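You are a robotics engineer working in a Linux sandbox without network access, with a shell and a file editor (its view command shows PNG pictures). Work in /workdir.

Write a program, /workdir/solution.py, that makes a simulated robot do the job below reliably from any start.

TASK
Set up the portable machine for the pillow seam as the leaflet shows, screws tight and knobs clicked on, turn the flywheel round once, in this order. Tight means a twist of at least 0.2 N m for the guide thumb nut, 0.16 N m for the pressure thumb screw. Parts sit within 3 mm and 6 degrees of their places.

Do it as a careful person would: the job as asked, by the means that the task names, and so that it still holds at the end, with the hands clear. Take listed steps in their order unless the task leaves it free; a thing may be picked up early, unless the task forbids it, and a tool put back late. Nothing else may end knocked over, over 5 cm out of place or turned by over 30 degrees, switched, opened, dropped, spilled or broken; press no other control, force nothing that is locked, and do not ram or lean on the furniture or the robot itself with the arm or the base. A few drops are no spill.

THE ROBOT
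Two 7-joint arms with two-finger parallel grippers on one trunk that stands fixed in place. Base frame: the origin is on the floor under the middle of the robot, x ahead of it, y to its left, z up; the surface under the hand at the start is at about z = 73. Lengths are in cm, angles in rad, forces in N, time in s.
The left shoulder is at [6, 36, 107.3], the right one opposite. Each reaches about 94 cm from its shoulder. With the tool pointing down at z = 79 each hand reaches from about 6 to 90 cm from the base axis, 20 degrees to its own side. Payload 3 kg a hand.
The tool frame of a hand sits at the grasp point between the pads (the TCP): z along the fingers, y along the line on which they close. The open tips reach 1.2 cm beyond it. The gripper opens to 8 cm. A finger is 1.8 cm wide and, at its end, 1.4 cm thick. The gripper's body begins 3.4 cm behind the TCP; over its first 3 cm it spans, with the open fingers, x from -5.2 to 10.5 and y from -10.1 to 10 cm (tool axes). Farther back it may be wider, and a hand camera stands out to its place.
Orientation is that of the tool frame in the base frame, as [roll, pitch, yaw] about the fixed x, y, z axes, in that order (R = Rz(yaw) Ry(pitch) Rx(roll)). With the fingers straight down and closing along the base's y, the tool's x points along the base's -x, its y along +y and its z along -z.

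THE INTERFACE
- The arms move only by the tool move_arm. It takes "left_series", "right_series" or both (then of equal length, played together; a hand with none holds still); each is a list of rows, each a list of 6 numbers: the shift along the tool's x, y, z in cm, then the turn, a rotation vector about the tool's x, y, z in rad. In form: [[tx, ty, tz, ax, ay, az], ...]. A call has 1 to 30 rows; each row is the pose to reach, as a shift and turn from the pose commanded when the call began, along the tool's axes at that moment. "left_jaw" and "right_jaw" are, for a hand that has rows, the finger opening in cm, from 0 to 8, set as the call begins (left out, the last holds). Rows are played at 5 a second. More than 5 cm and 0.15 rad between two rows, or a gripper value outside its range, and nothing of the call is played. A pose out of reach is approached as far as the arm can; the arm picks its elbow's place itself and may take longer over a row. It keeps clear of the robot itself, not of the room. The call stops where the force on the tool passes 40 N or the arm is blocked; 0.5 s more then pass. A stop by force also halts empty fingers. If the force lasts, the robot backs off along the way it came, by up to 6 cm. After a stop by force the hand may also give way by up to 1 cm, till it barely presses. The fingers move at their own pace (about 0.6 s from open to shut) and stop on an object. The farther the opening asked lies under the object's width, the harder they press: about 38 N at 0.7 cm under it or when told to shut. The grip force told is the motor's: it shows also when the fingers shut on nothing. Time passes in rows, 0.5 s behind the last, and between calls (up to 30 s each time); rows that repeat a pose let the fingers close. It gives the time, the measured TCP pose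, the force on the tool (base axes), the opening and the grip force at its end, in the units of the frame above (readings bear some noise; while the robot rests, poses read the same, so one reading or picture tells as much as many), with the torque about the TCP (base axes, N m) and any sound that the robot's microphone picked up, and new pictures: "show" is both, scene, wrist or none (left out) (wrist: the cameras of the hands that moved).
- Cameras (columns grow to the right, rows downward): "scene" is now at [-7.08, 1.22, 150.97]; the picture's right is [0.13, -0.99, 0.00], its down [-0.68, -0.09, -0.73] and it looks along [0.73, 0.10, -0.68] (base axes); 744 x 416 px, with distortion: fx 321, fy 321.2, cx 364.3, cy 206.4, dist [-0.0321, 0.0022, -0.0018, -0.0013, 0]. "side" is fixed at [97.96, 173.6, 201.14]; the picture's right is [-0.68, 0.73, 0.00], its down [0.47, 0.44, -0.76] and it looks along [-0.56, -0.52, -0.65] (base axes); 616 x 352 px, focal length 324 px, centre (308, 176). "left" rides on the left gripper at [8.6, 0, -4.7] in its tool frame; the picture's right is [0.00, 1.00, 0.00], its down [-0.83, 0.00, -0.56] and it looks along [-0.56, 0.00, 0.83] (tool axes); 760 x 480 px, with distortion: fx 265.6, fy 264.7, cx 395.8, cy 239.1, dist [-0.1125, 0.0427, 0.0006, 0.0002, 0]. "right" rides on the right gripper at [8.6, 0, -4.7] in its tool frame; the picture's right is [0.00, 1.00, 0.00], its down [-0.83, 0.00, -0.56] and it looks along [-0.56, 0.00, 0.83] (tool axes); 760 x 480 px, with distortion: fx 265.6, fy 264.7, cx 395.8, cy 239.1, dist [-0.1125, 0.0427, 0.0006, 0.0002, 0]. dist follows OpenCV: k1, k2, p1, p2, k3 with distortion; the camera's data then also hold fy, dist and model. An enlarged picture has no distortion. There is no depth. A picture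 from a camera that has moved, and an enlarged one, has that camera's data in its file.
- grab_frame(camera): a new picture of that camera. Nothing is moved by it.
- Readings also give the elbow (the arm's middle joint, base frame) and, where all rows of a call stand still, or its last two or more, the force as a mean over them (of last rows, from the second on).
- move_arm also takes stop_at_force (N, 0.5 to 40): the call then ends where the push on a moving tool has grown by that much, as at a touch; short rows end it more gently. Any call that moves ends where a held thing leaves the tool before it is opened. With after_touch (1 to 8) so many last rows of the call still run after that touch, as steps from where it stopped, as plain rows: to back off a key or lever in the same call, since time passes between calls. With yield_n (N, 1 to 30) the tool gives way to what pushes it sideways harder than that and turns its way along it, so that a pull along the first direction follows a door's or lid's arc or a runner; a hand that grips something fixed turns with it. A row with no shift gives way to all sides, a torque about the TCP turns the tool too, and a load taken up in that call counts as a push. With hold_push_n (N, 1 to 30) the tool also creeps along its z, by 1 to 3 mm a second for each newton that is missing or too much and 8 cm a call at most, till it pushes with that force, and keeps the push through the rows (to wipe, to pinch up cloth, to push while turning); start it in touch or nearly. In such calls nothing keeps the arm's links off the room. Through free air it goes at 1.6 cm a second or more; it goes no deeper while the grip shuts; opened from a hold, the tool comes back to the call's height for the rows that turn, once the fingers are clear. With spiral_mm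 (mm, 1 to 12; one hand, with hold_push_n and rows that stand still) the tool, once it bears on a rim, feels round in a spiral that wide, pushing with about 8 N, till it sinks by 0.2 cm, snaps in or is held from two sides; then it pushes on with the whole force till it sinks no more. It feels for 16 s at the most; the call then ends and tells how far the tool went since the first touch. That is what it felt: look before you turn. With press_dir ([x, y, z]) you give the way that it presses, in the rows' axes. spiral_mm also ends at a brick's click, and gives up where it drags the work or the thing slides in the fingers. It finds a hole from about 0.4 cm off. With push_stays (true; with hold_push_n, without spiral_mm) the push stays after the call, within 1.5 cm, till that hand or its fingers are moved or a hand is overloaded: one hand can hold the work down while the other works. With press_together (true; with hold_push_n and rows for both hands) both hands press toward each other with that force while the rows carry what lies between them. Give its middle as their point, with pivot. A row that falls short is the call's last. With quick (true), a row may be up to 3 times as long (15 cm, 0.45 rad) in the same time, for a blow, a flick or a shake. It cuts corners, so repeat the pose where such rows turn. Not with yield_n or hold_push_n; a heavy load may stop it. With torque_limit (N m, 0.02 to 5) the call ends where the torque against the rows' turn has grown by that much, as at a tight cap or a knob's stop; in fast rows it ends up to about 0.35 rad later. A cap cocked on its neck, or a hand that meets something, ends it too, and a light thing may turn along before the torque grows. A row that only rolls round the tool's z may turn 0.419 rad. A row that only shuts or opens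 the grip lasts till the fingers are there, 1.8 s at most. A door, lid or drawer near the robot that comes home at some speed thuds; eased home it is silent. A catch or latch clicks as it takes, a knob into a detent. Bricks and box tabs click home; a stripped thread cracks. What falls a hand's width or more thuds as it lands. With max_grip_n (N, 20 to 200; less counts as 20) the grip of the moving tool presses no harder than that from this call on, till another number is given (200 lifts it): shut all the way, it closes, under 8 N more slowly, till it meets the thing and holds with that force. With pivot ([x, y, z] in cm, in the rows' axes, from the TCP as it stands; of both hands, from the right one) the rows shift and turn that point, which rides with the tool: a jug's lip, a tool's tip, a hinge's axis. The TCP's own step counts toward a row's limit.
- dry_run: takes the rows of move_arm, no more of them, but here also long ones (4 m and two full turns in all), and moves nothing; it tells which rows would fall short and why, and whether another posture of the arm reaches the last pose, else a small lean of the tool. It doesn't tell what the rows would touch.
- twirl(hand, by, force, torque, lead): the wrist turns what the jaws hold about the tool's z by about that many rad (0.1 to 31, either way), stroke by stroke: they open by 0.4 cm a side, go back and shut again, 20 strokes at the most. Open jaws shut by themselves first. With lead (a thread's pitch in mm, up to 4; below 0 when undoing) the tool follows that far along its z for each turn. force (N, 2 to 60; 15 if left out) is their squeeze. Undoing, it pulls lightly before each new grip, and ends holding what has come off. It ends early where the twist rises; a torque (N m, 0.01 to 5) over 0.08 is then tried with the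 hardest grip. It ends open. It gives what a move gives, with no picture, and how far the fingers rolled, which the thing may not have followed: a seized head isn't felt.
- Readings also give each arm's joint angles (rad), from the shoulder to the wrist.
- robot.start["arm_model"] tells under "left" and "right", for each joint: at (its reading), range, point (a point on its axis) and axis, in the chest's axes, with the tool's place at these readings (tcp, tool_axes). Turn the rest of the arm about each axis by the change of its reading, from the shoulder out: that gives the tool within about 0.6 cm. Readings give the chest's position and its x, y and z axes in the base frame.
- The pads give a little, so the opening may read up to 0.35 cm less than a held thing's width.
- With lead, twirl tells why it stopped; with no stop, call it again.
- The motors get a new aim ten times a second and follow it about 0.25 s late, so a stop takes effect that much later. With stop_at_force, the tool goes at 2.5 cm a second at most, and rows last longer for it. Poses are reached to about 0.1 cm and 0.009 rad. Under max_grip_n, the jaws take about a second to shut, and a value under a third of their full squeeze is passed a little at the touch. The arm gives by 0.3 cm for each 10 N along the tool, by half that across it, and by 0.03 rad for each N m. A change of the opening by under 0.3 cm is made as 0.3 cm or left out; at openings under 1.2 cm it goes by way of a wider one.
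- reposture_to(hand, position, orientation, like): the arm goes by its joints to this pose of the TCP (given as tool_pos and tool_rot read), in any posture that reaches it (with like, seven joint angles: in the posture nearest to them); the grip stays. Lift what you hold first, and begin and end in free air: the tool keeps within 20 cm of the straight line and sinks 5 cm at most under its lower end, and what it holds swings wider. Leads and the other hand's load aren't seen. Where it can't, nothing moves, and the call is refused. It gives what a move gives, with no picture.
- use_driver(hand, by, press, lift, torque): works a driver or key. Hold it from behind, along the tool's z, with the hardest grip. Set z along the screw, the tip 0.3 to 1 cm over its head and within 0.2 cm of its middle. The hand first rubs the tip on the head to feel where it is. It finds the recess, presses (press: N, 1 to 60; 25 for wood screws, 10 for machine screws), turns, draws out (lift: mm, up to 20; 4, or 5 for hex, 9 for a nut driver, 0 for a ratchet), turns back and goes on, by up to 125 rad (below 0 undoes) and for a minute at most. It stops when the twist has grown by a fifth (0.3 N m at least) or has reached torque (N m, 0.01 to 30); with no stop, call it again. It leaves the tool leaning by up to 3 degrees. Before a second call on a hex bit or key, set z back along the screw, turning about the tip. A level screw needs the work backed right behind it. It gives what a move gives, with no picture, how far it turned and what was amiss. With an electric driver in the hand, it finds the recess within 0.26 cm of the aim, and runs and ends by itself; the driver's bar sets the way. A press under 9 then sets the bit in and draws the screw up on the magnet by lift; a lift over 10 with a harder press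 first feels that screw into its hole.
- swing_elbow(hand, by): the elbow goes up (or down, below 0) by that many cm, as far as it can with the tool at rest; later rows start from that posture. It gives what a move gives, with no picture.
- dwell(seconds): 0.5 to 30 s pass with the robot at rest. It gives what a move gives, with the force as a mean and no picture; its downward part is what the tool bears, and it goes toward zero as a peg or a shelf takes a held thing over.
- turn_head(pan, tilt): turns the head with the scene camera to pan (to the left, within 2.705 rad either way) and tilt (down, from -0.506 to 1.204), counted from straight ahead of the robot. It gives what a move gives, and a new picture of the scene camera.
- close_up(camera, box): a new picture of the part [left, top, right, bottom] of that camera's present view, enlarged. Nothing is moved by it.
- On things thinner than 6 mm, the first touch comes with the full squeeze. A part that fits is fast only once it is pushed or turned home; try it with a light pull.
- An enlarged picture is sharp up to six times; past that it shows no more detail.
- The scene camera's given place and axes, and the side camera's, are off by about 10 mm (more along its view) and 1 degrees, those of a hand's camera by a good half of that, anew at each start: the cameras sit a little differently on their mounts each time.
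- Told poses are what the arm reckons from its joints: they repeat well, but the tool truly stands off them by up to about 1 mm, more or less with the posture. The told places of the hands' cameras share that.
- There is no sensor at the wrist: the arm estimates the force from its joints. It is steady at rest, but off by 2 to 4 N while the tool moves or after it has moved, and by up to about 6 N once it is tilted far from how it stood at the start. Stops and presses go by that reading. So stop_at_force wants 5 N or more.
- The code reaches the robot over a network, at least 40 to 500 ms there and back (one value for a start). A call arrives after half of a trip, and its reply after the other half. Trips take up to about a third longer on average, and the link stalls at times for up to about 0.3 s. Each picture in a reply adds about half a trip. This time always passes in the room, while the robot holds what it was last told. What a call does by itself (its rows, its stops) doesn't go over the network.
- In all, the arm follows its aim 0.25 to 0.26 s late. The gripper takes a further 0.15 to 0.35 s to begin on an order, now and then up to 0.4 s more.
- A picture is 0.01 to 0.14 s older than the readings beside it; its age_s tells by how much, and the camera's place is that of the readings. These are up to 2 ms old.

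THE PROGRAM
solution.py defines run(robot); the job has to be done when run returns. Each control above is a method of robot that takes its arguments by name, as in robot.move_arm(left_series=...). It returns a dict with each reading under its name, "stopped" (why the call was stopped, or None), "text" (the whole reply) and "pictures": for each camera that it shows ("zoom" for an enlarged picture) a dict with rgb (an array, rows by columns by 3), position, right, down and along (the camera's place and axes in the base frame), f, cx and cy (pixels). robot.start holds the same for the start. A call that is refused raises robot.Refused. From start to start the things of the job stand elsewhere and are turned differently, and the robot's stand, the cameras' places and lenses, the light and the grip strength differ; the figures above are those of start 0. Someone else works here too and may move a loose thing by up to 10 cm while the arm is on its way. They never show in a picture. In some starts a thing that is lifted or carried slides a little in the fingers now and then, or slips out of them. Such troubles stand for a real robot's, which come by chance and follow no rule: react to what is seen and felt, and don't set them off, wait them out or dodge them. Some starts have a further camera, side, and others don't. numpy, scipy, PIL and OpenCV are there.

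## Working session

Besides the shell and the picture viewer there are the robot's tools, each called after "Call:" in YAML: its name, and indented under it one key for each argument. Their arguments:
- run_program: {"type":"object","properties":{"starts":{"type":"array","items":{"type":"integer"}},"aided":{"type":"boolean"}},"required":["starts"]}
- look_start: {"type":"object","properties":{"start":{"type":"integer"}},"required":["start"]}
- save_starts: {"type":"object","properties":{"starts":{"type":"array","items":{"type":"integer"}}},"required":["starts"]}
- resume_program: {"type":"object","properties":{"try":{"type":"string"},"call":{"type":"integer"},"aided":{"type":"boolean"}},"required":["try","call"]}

Start 0 reads:
time: 0.0
left_tool_pos: [44.09, 38.42, 105.53]
left_tool_rot: [-3.141, -0.002, -3.14]
left_ft_force: [0.0, 0.0, 0.0]
left_ft_torque: [0.0, 0.0, 0.0]
left_grip_width: 8.0
left_gripper_force: 0.0
left_joint angles: [-0.099, -0.494, 0.035, 2.608, 0.019, 1.03, -0.079]
left_elbow: [-1.71, 35.0, 139.01]
right_tool_pos: [60.79, -5.2, 111.45]
right_tool_rot: [3.141, 0.0, -3.141]
right_ft_force: [0.0, 0.0, 0.0]
right_ft_torque: [0.0, 0.0, 0.0]
right_grip_width: 8.0
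right_gripper_force: 0.0
right_joint angles: [0.438, 0.222, 0.082, 1.669, -0.019, 1.253, 0.524]
right_elbow: [19.29, -29.01, 136.28]
chest position: [-0.0, -0.01, 107.28]
chest axes: [[1.0, 0.0004, 0.0], [-0.0004, 1.0, 0.0], [0.0, 0.0, 1.0]]
head pan, tilt: [0.131, 0.749]
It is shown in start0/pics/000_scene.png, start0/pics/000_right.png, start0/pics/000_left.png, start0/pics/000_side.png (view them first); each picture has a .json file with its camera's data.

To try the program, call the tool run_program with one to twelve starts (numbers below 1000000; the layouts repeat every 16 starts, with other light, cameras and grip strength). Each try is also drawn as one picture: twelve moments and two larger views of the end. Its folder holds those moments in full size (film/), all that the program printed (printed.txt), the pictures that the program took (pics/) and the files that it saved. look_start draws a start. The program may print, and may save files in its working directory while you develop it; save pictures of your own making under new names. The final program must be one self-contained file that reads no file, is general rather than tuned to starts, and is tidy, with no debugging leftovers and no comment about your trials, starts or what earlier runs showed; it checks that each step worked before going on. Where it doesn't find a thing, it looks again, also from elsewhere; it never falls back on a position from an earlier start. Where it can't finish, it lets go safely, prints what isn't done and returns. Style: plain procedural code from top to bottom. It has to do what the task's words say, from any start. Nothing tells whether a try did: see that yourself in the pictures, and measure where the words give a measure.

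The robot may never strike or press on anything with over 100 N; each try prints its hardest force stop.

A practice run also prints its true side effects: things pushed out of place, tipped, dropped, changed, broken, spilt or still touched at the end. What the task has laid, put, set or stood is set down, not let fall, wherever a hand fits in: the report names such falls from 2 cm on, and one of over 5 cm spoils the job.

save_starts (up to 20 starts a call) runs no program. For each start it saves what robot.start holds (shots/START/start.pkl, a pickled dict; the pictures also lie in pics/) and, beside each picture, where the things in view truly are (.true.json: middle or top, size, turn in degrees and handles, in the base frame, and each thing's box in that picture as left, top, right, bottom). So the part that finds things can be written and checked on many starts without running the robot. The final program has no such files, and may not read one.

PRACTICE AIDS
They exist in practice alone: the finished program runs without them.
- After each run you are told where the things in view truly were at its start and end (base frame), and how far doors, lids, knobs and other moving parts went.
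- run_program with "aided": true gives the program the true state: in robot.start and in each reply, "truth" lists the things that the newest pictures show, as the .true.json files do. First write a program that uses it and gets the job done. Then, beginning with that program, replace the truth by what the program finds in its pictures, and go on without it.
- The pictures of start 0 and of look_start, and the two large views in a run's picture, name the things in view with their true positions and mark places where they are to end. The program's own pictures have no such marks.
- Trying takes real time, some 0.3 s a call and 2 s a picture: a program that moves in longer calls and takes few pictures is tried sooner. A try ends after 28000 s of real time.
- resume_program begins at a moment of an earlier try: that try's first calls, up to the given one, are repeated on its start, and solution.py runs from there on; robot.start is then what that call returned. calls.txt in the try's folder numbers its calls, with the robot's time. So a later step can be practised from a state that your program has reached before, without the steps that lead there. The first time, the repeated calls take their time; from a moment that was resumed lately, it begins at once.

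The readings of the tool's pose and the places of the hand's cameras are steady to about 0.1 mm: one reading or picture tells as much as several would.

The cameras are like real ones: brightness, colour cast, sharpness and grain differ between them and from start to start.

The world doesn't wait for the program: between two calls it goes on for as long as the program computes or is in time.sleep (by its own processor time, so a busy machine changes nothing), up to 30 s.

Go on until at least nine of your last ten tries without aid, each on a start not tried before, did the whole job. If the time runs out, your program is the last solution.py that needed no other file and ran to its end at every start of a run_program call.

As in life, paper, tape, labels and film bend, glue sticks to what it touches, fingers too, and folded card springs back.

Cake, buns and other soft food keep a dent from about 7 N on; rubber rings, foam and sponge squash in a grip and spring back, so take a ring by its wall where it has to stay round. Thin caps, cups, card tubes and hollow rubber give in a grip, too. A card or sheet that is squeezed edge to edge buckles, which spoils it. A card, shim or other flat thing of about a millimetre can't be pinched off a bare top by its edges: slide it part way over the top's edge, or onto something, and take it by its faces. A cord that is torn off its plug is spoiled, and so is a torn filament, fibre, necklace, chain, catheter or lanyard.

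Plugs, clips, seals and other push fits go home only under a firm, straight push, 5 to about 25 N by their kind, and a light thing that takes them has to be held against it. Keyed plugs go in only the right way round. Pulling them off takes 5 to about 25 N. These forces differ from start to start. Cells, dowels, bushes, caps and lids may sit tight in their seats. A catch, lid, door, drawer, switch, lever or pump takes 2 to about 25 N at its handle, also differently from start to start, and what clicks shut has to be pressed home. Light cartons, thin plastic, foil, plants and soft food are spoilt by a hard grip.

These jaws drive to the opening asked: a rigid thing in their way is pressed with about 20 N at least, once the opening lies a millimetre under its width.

```bash
cd /workdir; ls -laR . | head -50; cat start0/pics/*.json; nproc; free -g; python3 --version
```

```text
.:
total 16
drwxr-xr-x  4 agent agent 4096 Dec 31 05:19 .
drwxr-xr-x 22 root  root  4096 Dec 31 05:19 ..
drwxr-xr-x  2 agent agent 4096 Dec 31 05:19 pics
drwxr-xr-x  3 agent agent 4096 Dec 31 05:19 start0

./pics:
total 8
drwxr-xr-x 2 agent agent 4096 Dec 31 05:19 .
drwxr-xr-x 4 agent agent 4096 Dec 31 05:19 ..

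./start0:
total 12
drwxr-xr-x 3 agent agent 4096 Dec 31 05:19 .
drwxr-xr-x 4 agent agent 4096 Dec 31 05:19 ..
drwxr-xr-x 2 agent agent 4096 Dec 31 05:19 pics

./start0/pics:
total 1892
drwxr-xr-x 2 agent agent   4096 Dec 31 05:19 .
drwxr-xr-x 3 agent agent   4096 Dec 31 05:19 ..
-rw-r--r-- 1 agent agent    269 Jan  1  1970 000_left.json
-rw-r--r-- 1 agent agent 462866 Jan  1  1970 000_left.png
-rw-r--r-- 1 agent agent    271 Jan  1  1970 000_right.json
-rw-r--r-- 1 agent agent 575065 Jan  1  1970 000_right.png
-rw-r--r-- 1 agent agent    275 Jan  1  1970 000_scene.json
-rw-r--r-- 1 agent agent 464836 Jan  1  1970 000_scene.png
-rw-r--r-- 1 agent agent    196 Jan  1  1970 000_side.json
-rw-r--r-- 1 agent agent 401208 Jan  1  1970 000_side.png
{"position": [35.6, 38.46, 110.3], "right": [-0.0022, 1.0, 0.0003], "down": [0.8271, 0.0016, 0.5622], "along": [0.5622, 0.0014, -0.8271], "f": 265.6, "cx": 395.8, "cy": 239.1, "fy": 264.7, "dist": [-0.1125, 0.0427, 0.0006, 0.0002, 0], "model": "radial", "age_s": 0.124}{"position": [52.13, -5.27, 116.2], "right": [-0.0003, 1.0, 0.0008], "down": [0.8258, -0.0001, 0.5639], "along": [0.5639, 0.0009, -0.8258], "f": 265.6, "cx": 395.8, "cy": 239.1, "fy": 264.7, "dist": [-0.1125, 0.0427, 0.0006, 0.0002, 0], "model": "radial", "age_s": 0.108}{"position": [-7.08, 1.22, 150.97], "right": [0.1302, -0.9915, 0.0], "down": [-0.6751, -0.0887, -0.7324], "along": [0.7262, 0.0954, -0.6809], "f": 321.0, "cx": 364.3, "cy": 206.4, "fy": 321.2, "dist": [-0.0321, 0.0022, -0.0018, -0.0013, 0], "model": "radial", "age_s": 0.123}{"position": [97.96, 173.6, 201.14], "right": [-0.6821, 0.7312, 0.0], "down": [0.4739, 0.4421, -0.7615], "along": [-0.5569, -0.5195, -0.6481], "f": 323.8, "cx": 308.0, "cy": 176.0, "age_s": 0.129}2
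               total        used        free      shared  buff/cache   available
Mem:               3           0           3           0           0           3
Swap:              0           0           0
Python 3.13.15
```

View /workdir/start0/pics/000_scene.png

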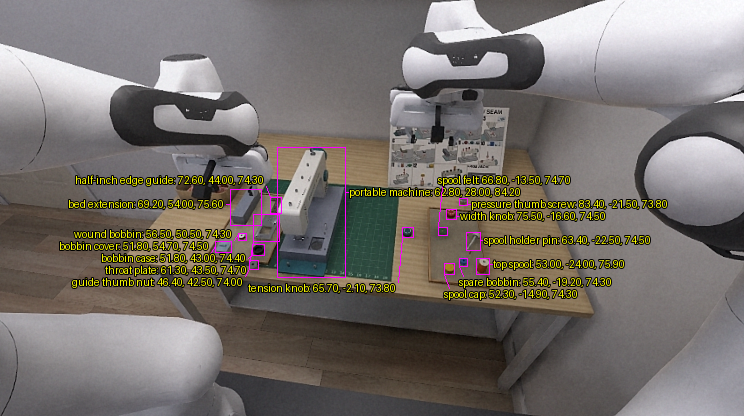

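View /workdir/start0/pics/000_right.png

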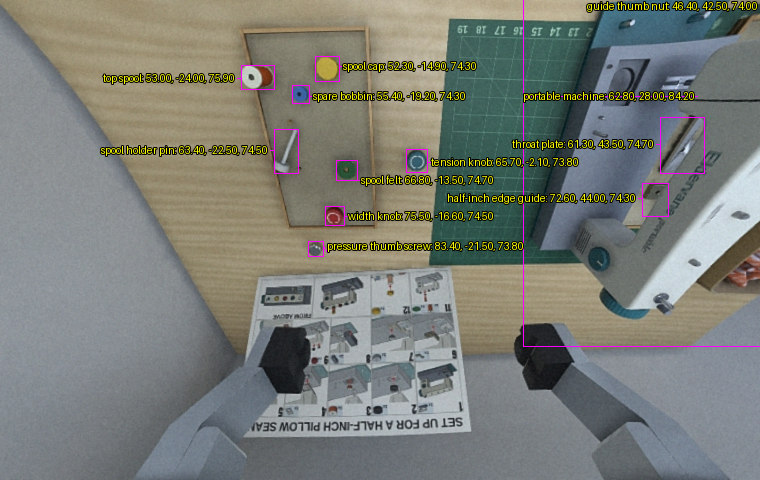

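View /workdir/start0/pics/000_left.png

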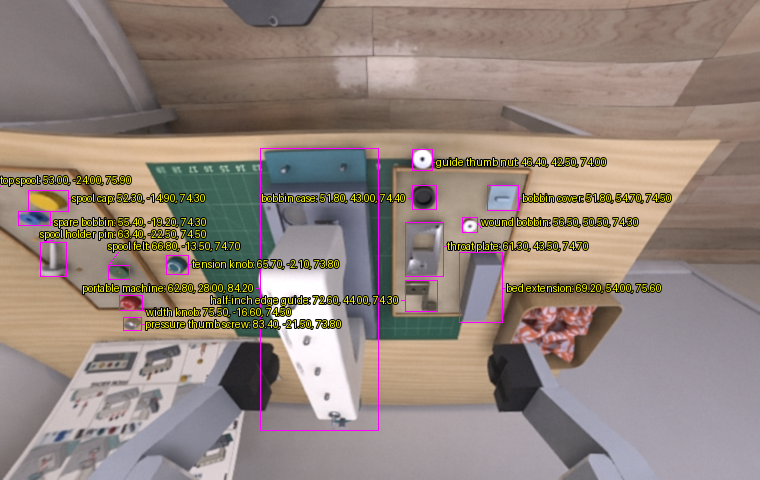

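View /workdir/start0/pics/000_side.png

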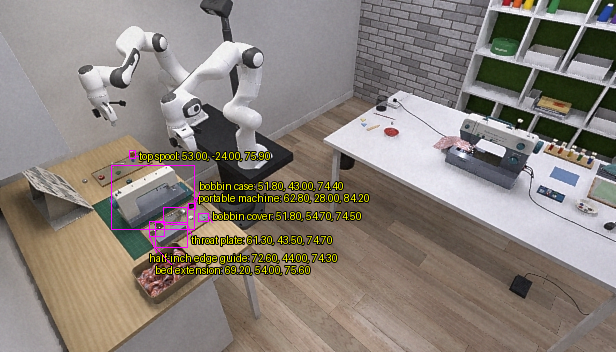

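Call:
save_starts:
  starts: [0,1,2,3,4,5,6,7,8,9,10,11,12,13,14,15]

```text
shots/0: start.pkl, pics/000_scene.true.json, pics/000_right.true.json, pics/000_left.true.json, pics/000_side.true.json
shots/1: start.pkl, pics/000_scene.true.json, pics/000_right.true.json, pics/000_left.true.json, pics/000_side.true.json
shots/2: start.pkl, pics/000_scene.true.json, pics/000_right.true.json, pics/000_left.true.json, pics/000_side.true.json
shots/3: start.pkl, pics/000_scene.true.json, pics/000_right.true.json, pics/000_left.true.json, pics/000_side.true.json
shots/4: start.pkl, pics/000_scene.true.json, pics/000_right.true.json, pics/000_left.true.json, pics/000_side.true.json
shots/5: start.pkl, pics/000_scene.true.json, pics/000_right.true.json, pics/000_left.true.json, pics/000_side.true.json
shots/6: start.pkl, pics/000_scene.true.json, pics/000_right.true.json, pics/000_left.true.json, pics/000_side.true.json
shots/7: start.pkl, pics/000_scene.true.json, pics/000_right.true.json, pics/000_left.true.json, pics/000_side.true.json
shots/8: start.pkl, pics/000_scene.true.json, pics/000_right.true.json, pics/000_left.true.json, pics/000_side.true.json
shots/9: start.pkl, pics/000_scene.true.json, pics/000_right.true.json, pics/000_left.true.json, pics/000_side.true.json
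shots/10: start.pkl, pics/000_scene.true.json, pics/000_right.true.json, pics/000_left.true.json, pics/000_side.true.json
shots/11: start.pkl, pics/000_scene.true.json, pics/000_right.true.json, pics/000_left.true.json, pics/000_side.true.json
shots/12: start.pkl, pics/000_scene.true.json, pics/000_right.true.json, pics/000_left.true.json, pics/000_side.true.json
shots/13: start.pkl, pics/000_scene.true.json, pics/000_right.true.json, pics/000_left.true.json, pics/000_side.true.json
shots/14: start.pkl, pics/000_scene.true.json, pics/000_right.true.json, pics/000_left.true.json, pics/000_side.true.json
shots/15: start.pkl, pics/000_scene.true.json, pics/000_right.true.json, pics/000_left.true.json, pics/000_side.true.json
```

```bash
cd /workdir; ls -R shots | head -40; cat shots/0/pics/*.true.json | head -150
```

```text
shots:
0
1
10
11
12
13
14
15
2
3
4
5
6
7
8
9

shots/0:
pics
start.pkl

shots/0/pics:
000_left.json
000_left.png
000_left.true.json
000_right.json
000_right.png
000_right.true.json
000_scene.json
000_scene.png
000_scene.true.json
000_side.json
000_side.png
000_side.true.json

shots/1:
pics
start.pkl

{"time_s": 0.0, "things": [{"name": "portable machine", "centre": [62.8, 28.0, 84.2], "size": [35.8, 14.0, 22.4], "yaw": 1.0, "tilt": 0, "foot_top_z": [73.0, 95.4], "box": [260, 148, 378, 430]}, {"name": "bobbin case", "centre": [51.8, 43.0, 74.4], "size": [3.4, 3.4, 1.4], "yaw": -90.0, "tilt": 0, "foot_top_z": [73.7, 75.0], "box": [412, 185, 436, 209]}, {"name": "wound bobbin", "centre": [56.5, 50.5, 74.3], "size": [2.0, 2.0, 1.2], "yaw": 9.0, "tilt": 0, "foot_top_z": [73.7, 74.8], "box": [462, 217, 477, 232]}, {"name": "throat plate", "centre": [61.3, 43.5, 74.7], "size": [5.6, 10.6, 0.5], "yaw": -90.0, "tilt": 0, "foot_top_z": [74.5, 75.0], "box": [405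, 222, 443, 276]}, {"name": "bobbin cover", "centre": [51.8, 54.7, 74.5], "size": [3.9, 3.9, 1.6], "yaw": -90.0, "tilt": 0, "foot_top_z": [73.7, 75.3], "box": [487, 185, 518, 210]}, {"name": "half-inch edge guide", "centre": [72.6, 44.0, 74.3], "size": [6.3, 7.2, 1.2], "yaw": -90.0, "tilt": 0, "foot_top_z": [73.7, 74.9], "box": [405, 280, 437, 311]}, {"name": "bed extension", "centre": [69.2, 54.0, 75.6], "size": [4.3, 14.0, 3.8], "yaw": -90.0, "tilt": 0, "foot_top_z": [73.7, 77.5], "box": [459, 252, 502, 322]}, {"name": "spool felt", "centre": [66.8, -13.5, 74.7], "size": [3.2, 3.0, 0.4], "yaw": -90.0, "tilt": 0, "foot_top_z": [74.5, 74.9], "box": [108, 265, 129, 279]}, {"name": "top spool", "centre": [53.0, -24.0, 75.9], "size": [2.6, 2.5, 4.4], "yaw": 144.0, "tilt": 0, "foot_top_z": [73.7, 78.1], "box": [-122, 190, -4, 224]}, {"name": "spare bobbin", "centre": [55.4, -19.2, 74.3], "size": [2.0, 2.0, 1.2], "yaw": -5.0, "tilt": 0, "foot_top_z": [73.7, 74.8], "box": [18, 211, 50, 225]}, {"name": "guide thumb nut", "centre": [46.4, 42.5, 74.0], "size": [2.6, 2.6, 1.4], "yaw": 92.0, "tilt": 27, "foot_top_z": [72.7, 75.3], "box": [412, 149, 432, 170]}, {"name": "pressure thumb screw", "centre": [83.4, -21.5, 73.8], "size": [2.6, 2.6, 1.7], "yaw": 113.0, "tilt": 0, "foot_top_z": [73.0, 74.7], "box": [123, 317, 141, 330]}, {"name": "tension knob", "centre": [65.7, -2.1, 73.8], "size": [3.2, 3.2, 1.6], "yaw": 170.0, "tilt": 0, "foot_top_z": [73.0, 74.6], "box": [166, 255, 188, 274]}, {"name": "width knob", "centre": [75.5, -16.6, 74.5], "size": [3.2, 3.2, 1.6], "yaw": -126.0, "tilt": 0, "foot_top_z": [73.7, 75.3], "box": [119, 295, 142, 310]}, {"name": "spool holder pin", "centre": [63.4, -22.5, 74.5], "size": [2.4, 2.4, 6.9], "yaw": -148.0, "tilt": 99, "foot_top_z": [72.5, 76.4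], "box": [40, 242, 66, 276]}, {"name": "spool cap", "centre": [52.3, -14.9, 74.3], "size": [3.0, 3.0, 1.3], "yaw": 59.0, "tilt": 0, "foot_top_z": [73.7, 75.0], "box": [28, 190, 68, 211]}]}{"time_s": 0.0, "things": [{"name": "portable machine", "centre": [62.8, 28.0, 84.2], "size": [35.8, 14.0, 22.4], "yaw": 1.0, "tilt": 0, "foot_top_z": [73.0, 95.4], "box": [523, -155, 1237, 346]}, {"name": "bobbin case", "centre": [51.8, 43.0, 74.4], "size": [3.4, 3.4, 1.4], "yaw": -90.0, "tilt": 0, "foot_top_z": [73.7, 75.0]}, {"name": "wound bobbin", "centre": [56.5, 50.5, 74.3], "size": [2.0, 2.0, 1.2], "yaw": 9.0, "tilt": 0, "foot_top_z": [73.7, 74.8]}, {"name": "throat plate", "centre": [61.3, 43.5, 74.7], "size": [5.6, 10.6, 0.5], "yaw": -90.0, "tilt": 0, "foot_top_z": [74.5, 75.0], "box": [660, 117, 704, 173]}, {"name": "bobbin cover", "centre": [51.8, 54.7, 74.5], "size": [3.9, 3.9, 1.6], "yaw": -90.0, "tilt": 0, "foot_top_z": [73.7, 75.3]}, {"name": "half-inch edge guide", "centre": [72.6, 44.0, 74.3], "size": [6.3, 7.2, 1.2], "yaw": -90.0, "tilt": 0, "foot_top_z": [73.7, 74.9], "box": [642, 183, 668, 216]}, {"name": "bed extension", "centre": [69.2, 54.0, 75.6], "size": [4.3, 14.0, 3.8], "yaw": -90.0, "tilt": 0, "foot_top_z": [73.7, 77.5]}, {"name": "spool felt", "centre": [66.8, -13.5, 74.7], "size": [3.2, 3.0, 0.4], "yaw": -90.0, "tilt": 0, "foot_top_z": [74.5, 74.9], "box": [336, 160, 357, 180]}, {"name": "top spool", "centre": [53.0, -24.0, 75.9], "size": [2.6, 2.5, 4.4], "yaw": 144.0, "tilt": 0, "foot_top_z": [73.7, 78.1], "box": [241, 65, 274, 89]}, {"name": "spare bobbin", "centre": [55.4, -19.2, 74.3], "size": [2.0, 2.0, 1.2], "yaw": -5.0, "tilt": 0, "foot_top_z": [73.7, 74.8], "box": [292, 85, 309, 103]}, {"name": "guide thumb nut", "centre": [46.4, 42.5, 74.0], "size":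 [2.6, 2.6, 1.4], "yaw": 92.0, "tilt": 27, "foot_top_z": [72.7, 75.3], "box": [787, -42, 858, 11]}, {"name": "pressure thumb screw", "centre": [83.4, -21.5, 73.8], "size": [2.6, 2.6, 1.7], "yaw": 113.0, "tilt": 0, "foot_top_z": [73.0, 74.7], "box": [308, 241, 323, 256]}, {"name": "tension knob", "centre": [65.7, -2.1, 73.8], "size": [3.2, 3.2, 1.6], "yaw": 170.0, "tilt": 0, "foot_top_z": [73.0, 74.6], "box": [406, 149, 427, 172]}, {"name": "width knob", "centre": [75.5, -16.6, 74.5], "size": [3.2, 3.2, 1.6], "yaw": -126.0, "tilt": 0, "foot_top_z": [73.7, 75.3], "box": [325, 206, 344, 225]}, {"name": "spool holder pin", "centre": [63.4, -22.5, 74.5], "size": [2.4, 2.4, 6.9], "yaw": -148.0, "tilt": 99, "foot_top_z": [72.5, 76.4], "box": [274, 129, 298, 173]}, {"name": "spool cap", "centre": [52.3, -14.9, 74.3], "size": [3.0, 3.0, 1.3], "yaw": 59.0, "tilt": 0, "foot_top_z": [73.7, 75.0], "box": [315, 56, 339, 81]}]}{"time_s": 0.0, "things": [{"name": "portable machine", "centre": [62.8, 28.0, 84.2], "size": [35.8, 14.0, 22.4], "yaw": 1.0, "tilt": 0, "foot_top_z": [73.0, 95.4], "box": [277, 147, 345, 277]}, {"name": "bobbin case", "centre": [51.8, 43.0, 74.4], "size": [3.4, 3.4, 1.4], "yaw": -90.0, "tilt": 0, "foot_top_z": [73.7, 75.0], "box": [252, 244, 264, 255]}, {"name": "wound bobbin", "centre": [56.5, 50.5, 74.3], "size": [2.0, 2.0, 1.2], "yaw": 9.0, "tilt": 0, "foot_top_z": [73.7, 74.8], "box": [238, 233, 246, 240]}, {"name": "throat plate", "centre": [61.3, 43.5, 74.7], "size": [5.6, 10.6, 0.5], "yaw": -90.0, "tilt": 0, "foot_top_z": [74.5, 75.0], "box": [253, 214, 279, 241]}, {"name": "bobbin cover", "centre": [51.8, 54.7, 74.5], "size": [3.9, 3.9, 1.6], "yaw": -90.0, "tilt": 0, "foot_top_z": [73.7, 75.3], "box": [215, 241, 231, 252]}, {"name": "half-inch edge guide",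 "centre": [72.6, 44.0, 74.3], "size": [6.3, 7.2, 1.2], "yaw": -90.0, "tilt": 0, "foot_top_z": [73.7, 74.9], "box": [270, 197, 281, 213]}, {"name": "bed extension", "centre": [69.2, 54.0, 75.6], "size": [4.3, 14.0, 3.8], "yaw": -90.0, "tilt": 0, "foot_top_z": [73.7, 77.5], "box": [230, 189, 261, 225]}, {"name": "spool felt", "centre": [66.8, -13.5, 74.7], "size": [3.2, 3.0, 0.4], "yaw": -90.0, "tilt": 0, "foot_top_z": [74.5, 74.9], "box": [438, 227, 447, 235]}, {"name": "top spool", "centre": [53.0, -24.0, 75.9], "size": [2.6, 2.5, 4.4], "yaw": 144.0, "tilt": 0, "foot_top_z": [73.7, 78.1], "box": [476, 258, 489, 274]}, {"name": "spare bobbin", "centre": [55.4, -19.2, 74.3], "size": [2.0, 2.0, 1.2], "yaw": -5.0, "tilt": 0, "foot_top_z": [73.7, 74.8], "box": [459, 258, 467, 266]}, {"name": "guide thumb nut", "centre": [46.4, 42.5, 74.0], "size": [2.6, 2.6, 1.4], "yaw": 92.0, "tilt": 27, "foot_top_z": [72.7, 75.3], "box": [249, 260, 258, 269]}, {"name": "pressure thumb screw", "centre": [83.4, -21.5, 73.8], "size": [2.6, 2.6, 1.7], "yaw": 113.0, "tilt": 0, "foot_top_z": [73.0, 74.7], "box": [459, 198, 467, 205]}, {"name": "tension knob", "centre": [65.7, -2.1, 73.8], "size": [3.2, 3.2, 1.6], "yaw": 170.0, "tilt": 0, "foot_top_z": [73.0, 74.6], "box": [402, 227, 413, 237]}, {"name": "width knob", "centre": [75.5, -16.6, 74.5], "size": [3.2, 3.2, 1.6], "yaw": -126.0, "tilt": 0, "foot_top_z": [73.7, 75.3], "box": [446, 209, 456, 219]}, {"name": "spool holder pin", "centre": [63.4, -22.5, 74.5], "size": [2.4, 2.4, 6.9], "yaw": -148.0, "tilt": 99, "foot_top_z": [72.5, 76.4], "box": [466, 232, 480, 250]}, {"name": "spool cap", "centre": [52.3, -14.9, 74.3], "size": [3.0, 3.0, 1.3], "yaw": 59.0, "tilt": 0, "foot_top_z": [73.7, 75.0], "box": [444, 263, 454, 274]}]}{"time_s": 0.0, "things":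 [{"name": "portable machine", "centre": [62.8, 28.0, 84.2], "size": [35.8, 14.0, 22.4], "yaw": 1.0, "tilt": 0, "foot_top_z": [73.0, 95.4], "box": [111, 165, 194, 229]}, {"name": "bobbin case", "centre": [51.8, 43.0, 74.4], "size": [3.4, 3.4, 1.4], "yaw": -90.0, "tilt": 0, "foot_top_z": [73.7, 75.0], "box": [188, 203, 195, 209]}, {"name": "wound bobbin", "centre": [56.5, 50.5, 74.3], "size": [2.0, 2.0, 1.2], "yaw": 9.0, "tilt": 0, "foot_top_z": [73.7, 74.8]}, {"name": "throat plate", "centre": [61.3, 43.5, 74.7], "size": [5.6, 10.6, 0.5], "yaw": -90.0, "tilt": 0, "foot_top_z": [74.5, 75.0], "box": [163, 207, 187, 224]}, {"name": "bobbin cover", "centre": [51.8, 54.7, 74.5], "size": [3.9, 3.9, 1.6], "yaw": -90.0, "tilt": 0, "foot_top_z": [73.7, 75.3], "box": [198, 213, 208, 221]}, {"name": "half-inch edge guide", "centre": [72.6, 44.0, 74.3], "size": [6.3, 7.2, 1.2], "yaw": -90.0, "tilt": 0, "foot_top_z": [73.7, 74.9], "box": [149, 221, 164, 236]}, {"name": "bed extension", "centre": [69.2, 54.0, 75.6], "size": [4.3, 14.0, 3.8], "yaw": -90.0, "tilt": 0, "foot_top_z": [73.7, 77.5], "box": [155, 222, 187, 247]}, {"name": "spool felt", "centre": [66.8, -13.5, 74.7], "size": [3.2, 3.0, 0.4], "yaw": -90.0, "tilt": 0, "foot_top_z": [74.5, 74.9]}, {"name": "top spool", "centre": [53.0, -24.0, 75.9], "size": [2.6, 2.5, 4.4], "yaw": 144.0, "tilt": 0, "foot_top_z": [73.7, 78.1], "box": [129, 150, 135, 158]}, {"name": "spare bobbin", "centre": [55.4, -19.2, 74.3], "size": [2.0, 2.0, 1.2], "yaw": -5.0, "tilt": 0, "foot_top_z": [73.7, 74.8]}, {"name": "guide thumb nut", "centre": [46.4, 42.5, 74.0], "size": [2.6, 2.6, 1.4], "yaw": 92.0, "tilt": 27, "foot_top_z": [72.7, 75.3]}, {"name": "pressure thumb screw", "centre": [83.4, -21.5, 73.8], "size": [2.6, 2.6, 1.7], "yaw": 113.0, "tilt":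 0, "foot_top_z": [73.0, 74.7]}, {"name": "tension knob", "centre": [65.7, -2.1, 73.8], "size": [3.2, 3.2, 1.6], "yaw": 170.0, "tilt": 0, "foot_top_z": [73.0, 74.6]}, {"name": "width knob", "centre": [75.5, -16.6, 74.5], "size": [3.2, 3.2, 1.6], "yaw": -126.0, "tilt": 0, "foot_top_z": [73.7, 75.3]}, {"name": "spool holder pin", "centre": [63.4, -22.5, 74.5], "size": [2.4, 2.4, 6.9], "yaw": -148.0, "tilt": 99, "foot_top_z": [72.5, 76.4]}, {"name": "spool cap", "centre": [52.3, -14.9, 74.3], "size": [3.0, 3.0, 1.3], "yaw": 59.0, "tilt": 0, "foot_top_z": [73.7, 75.0]}]}
```

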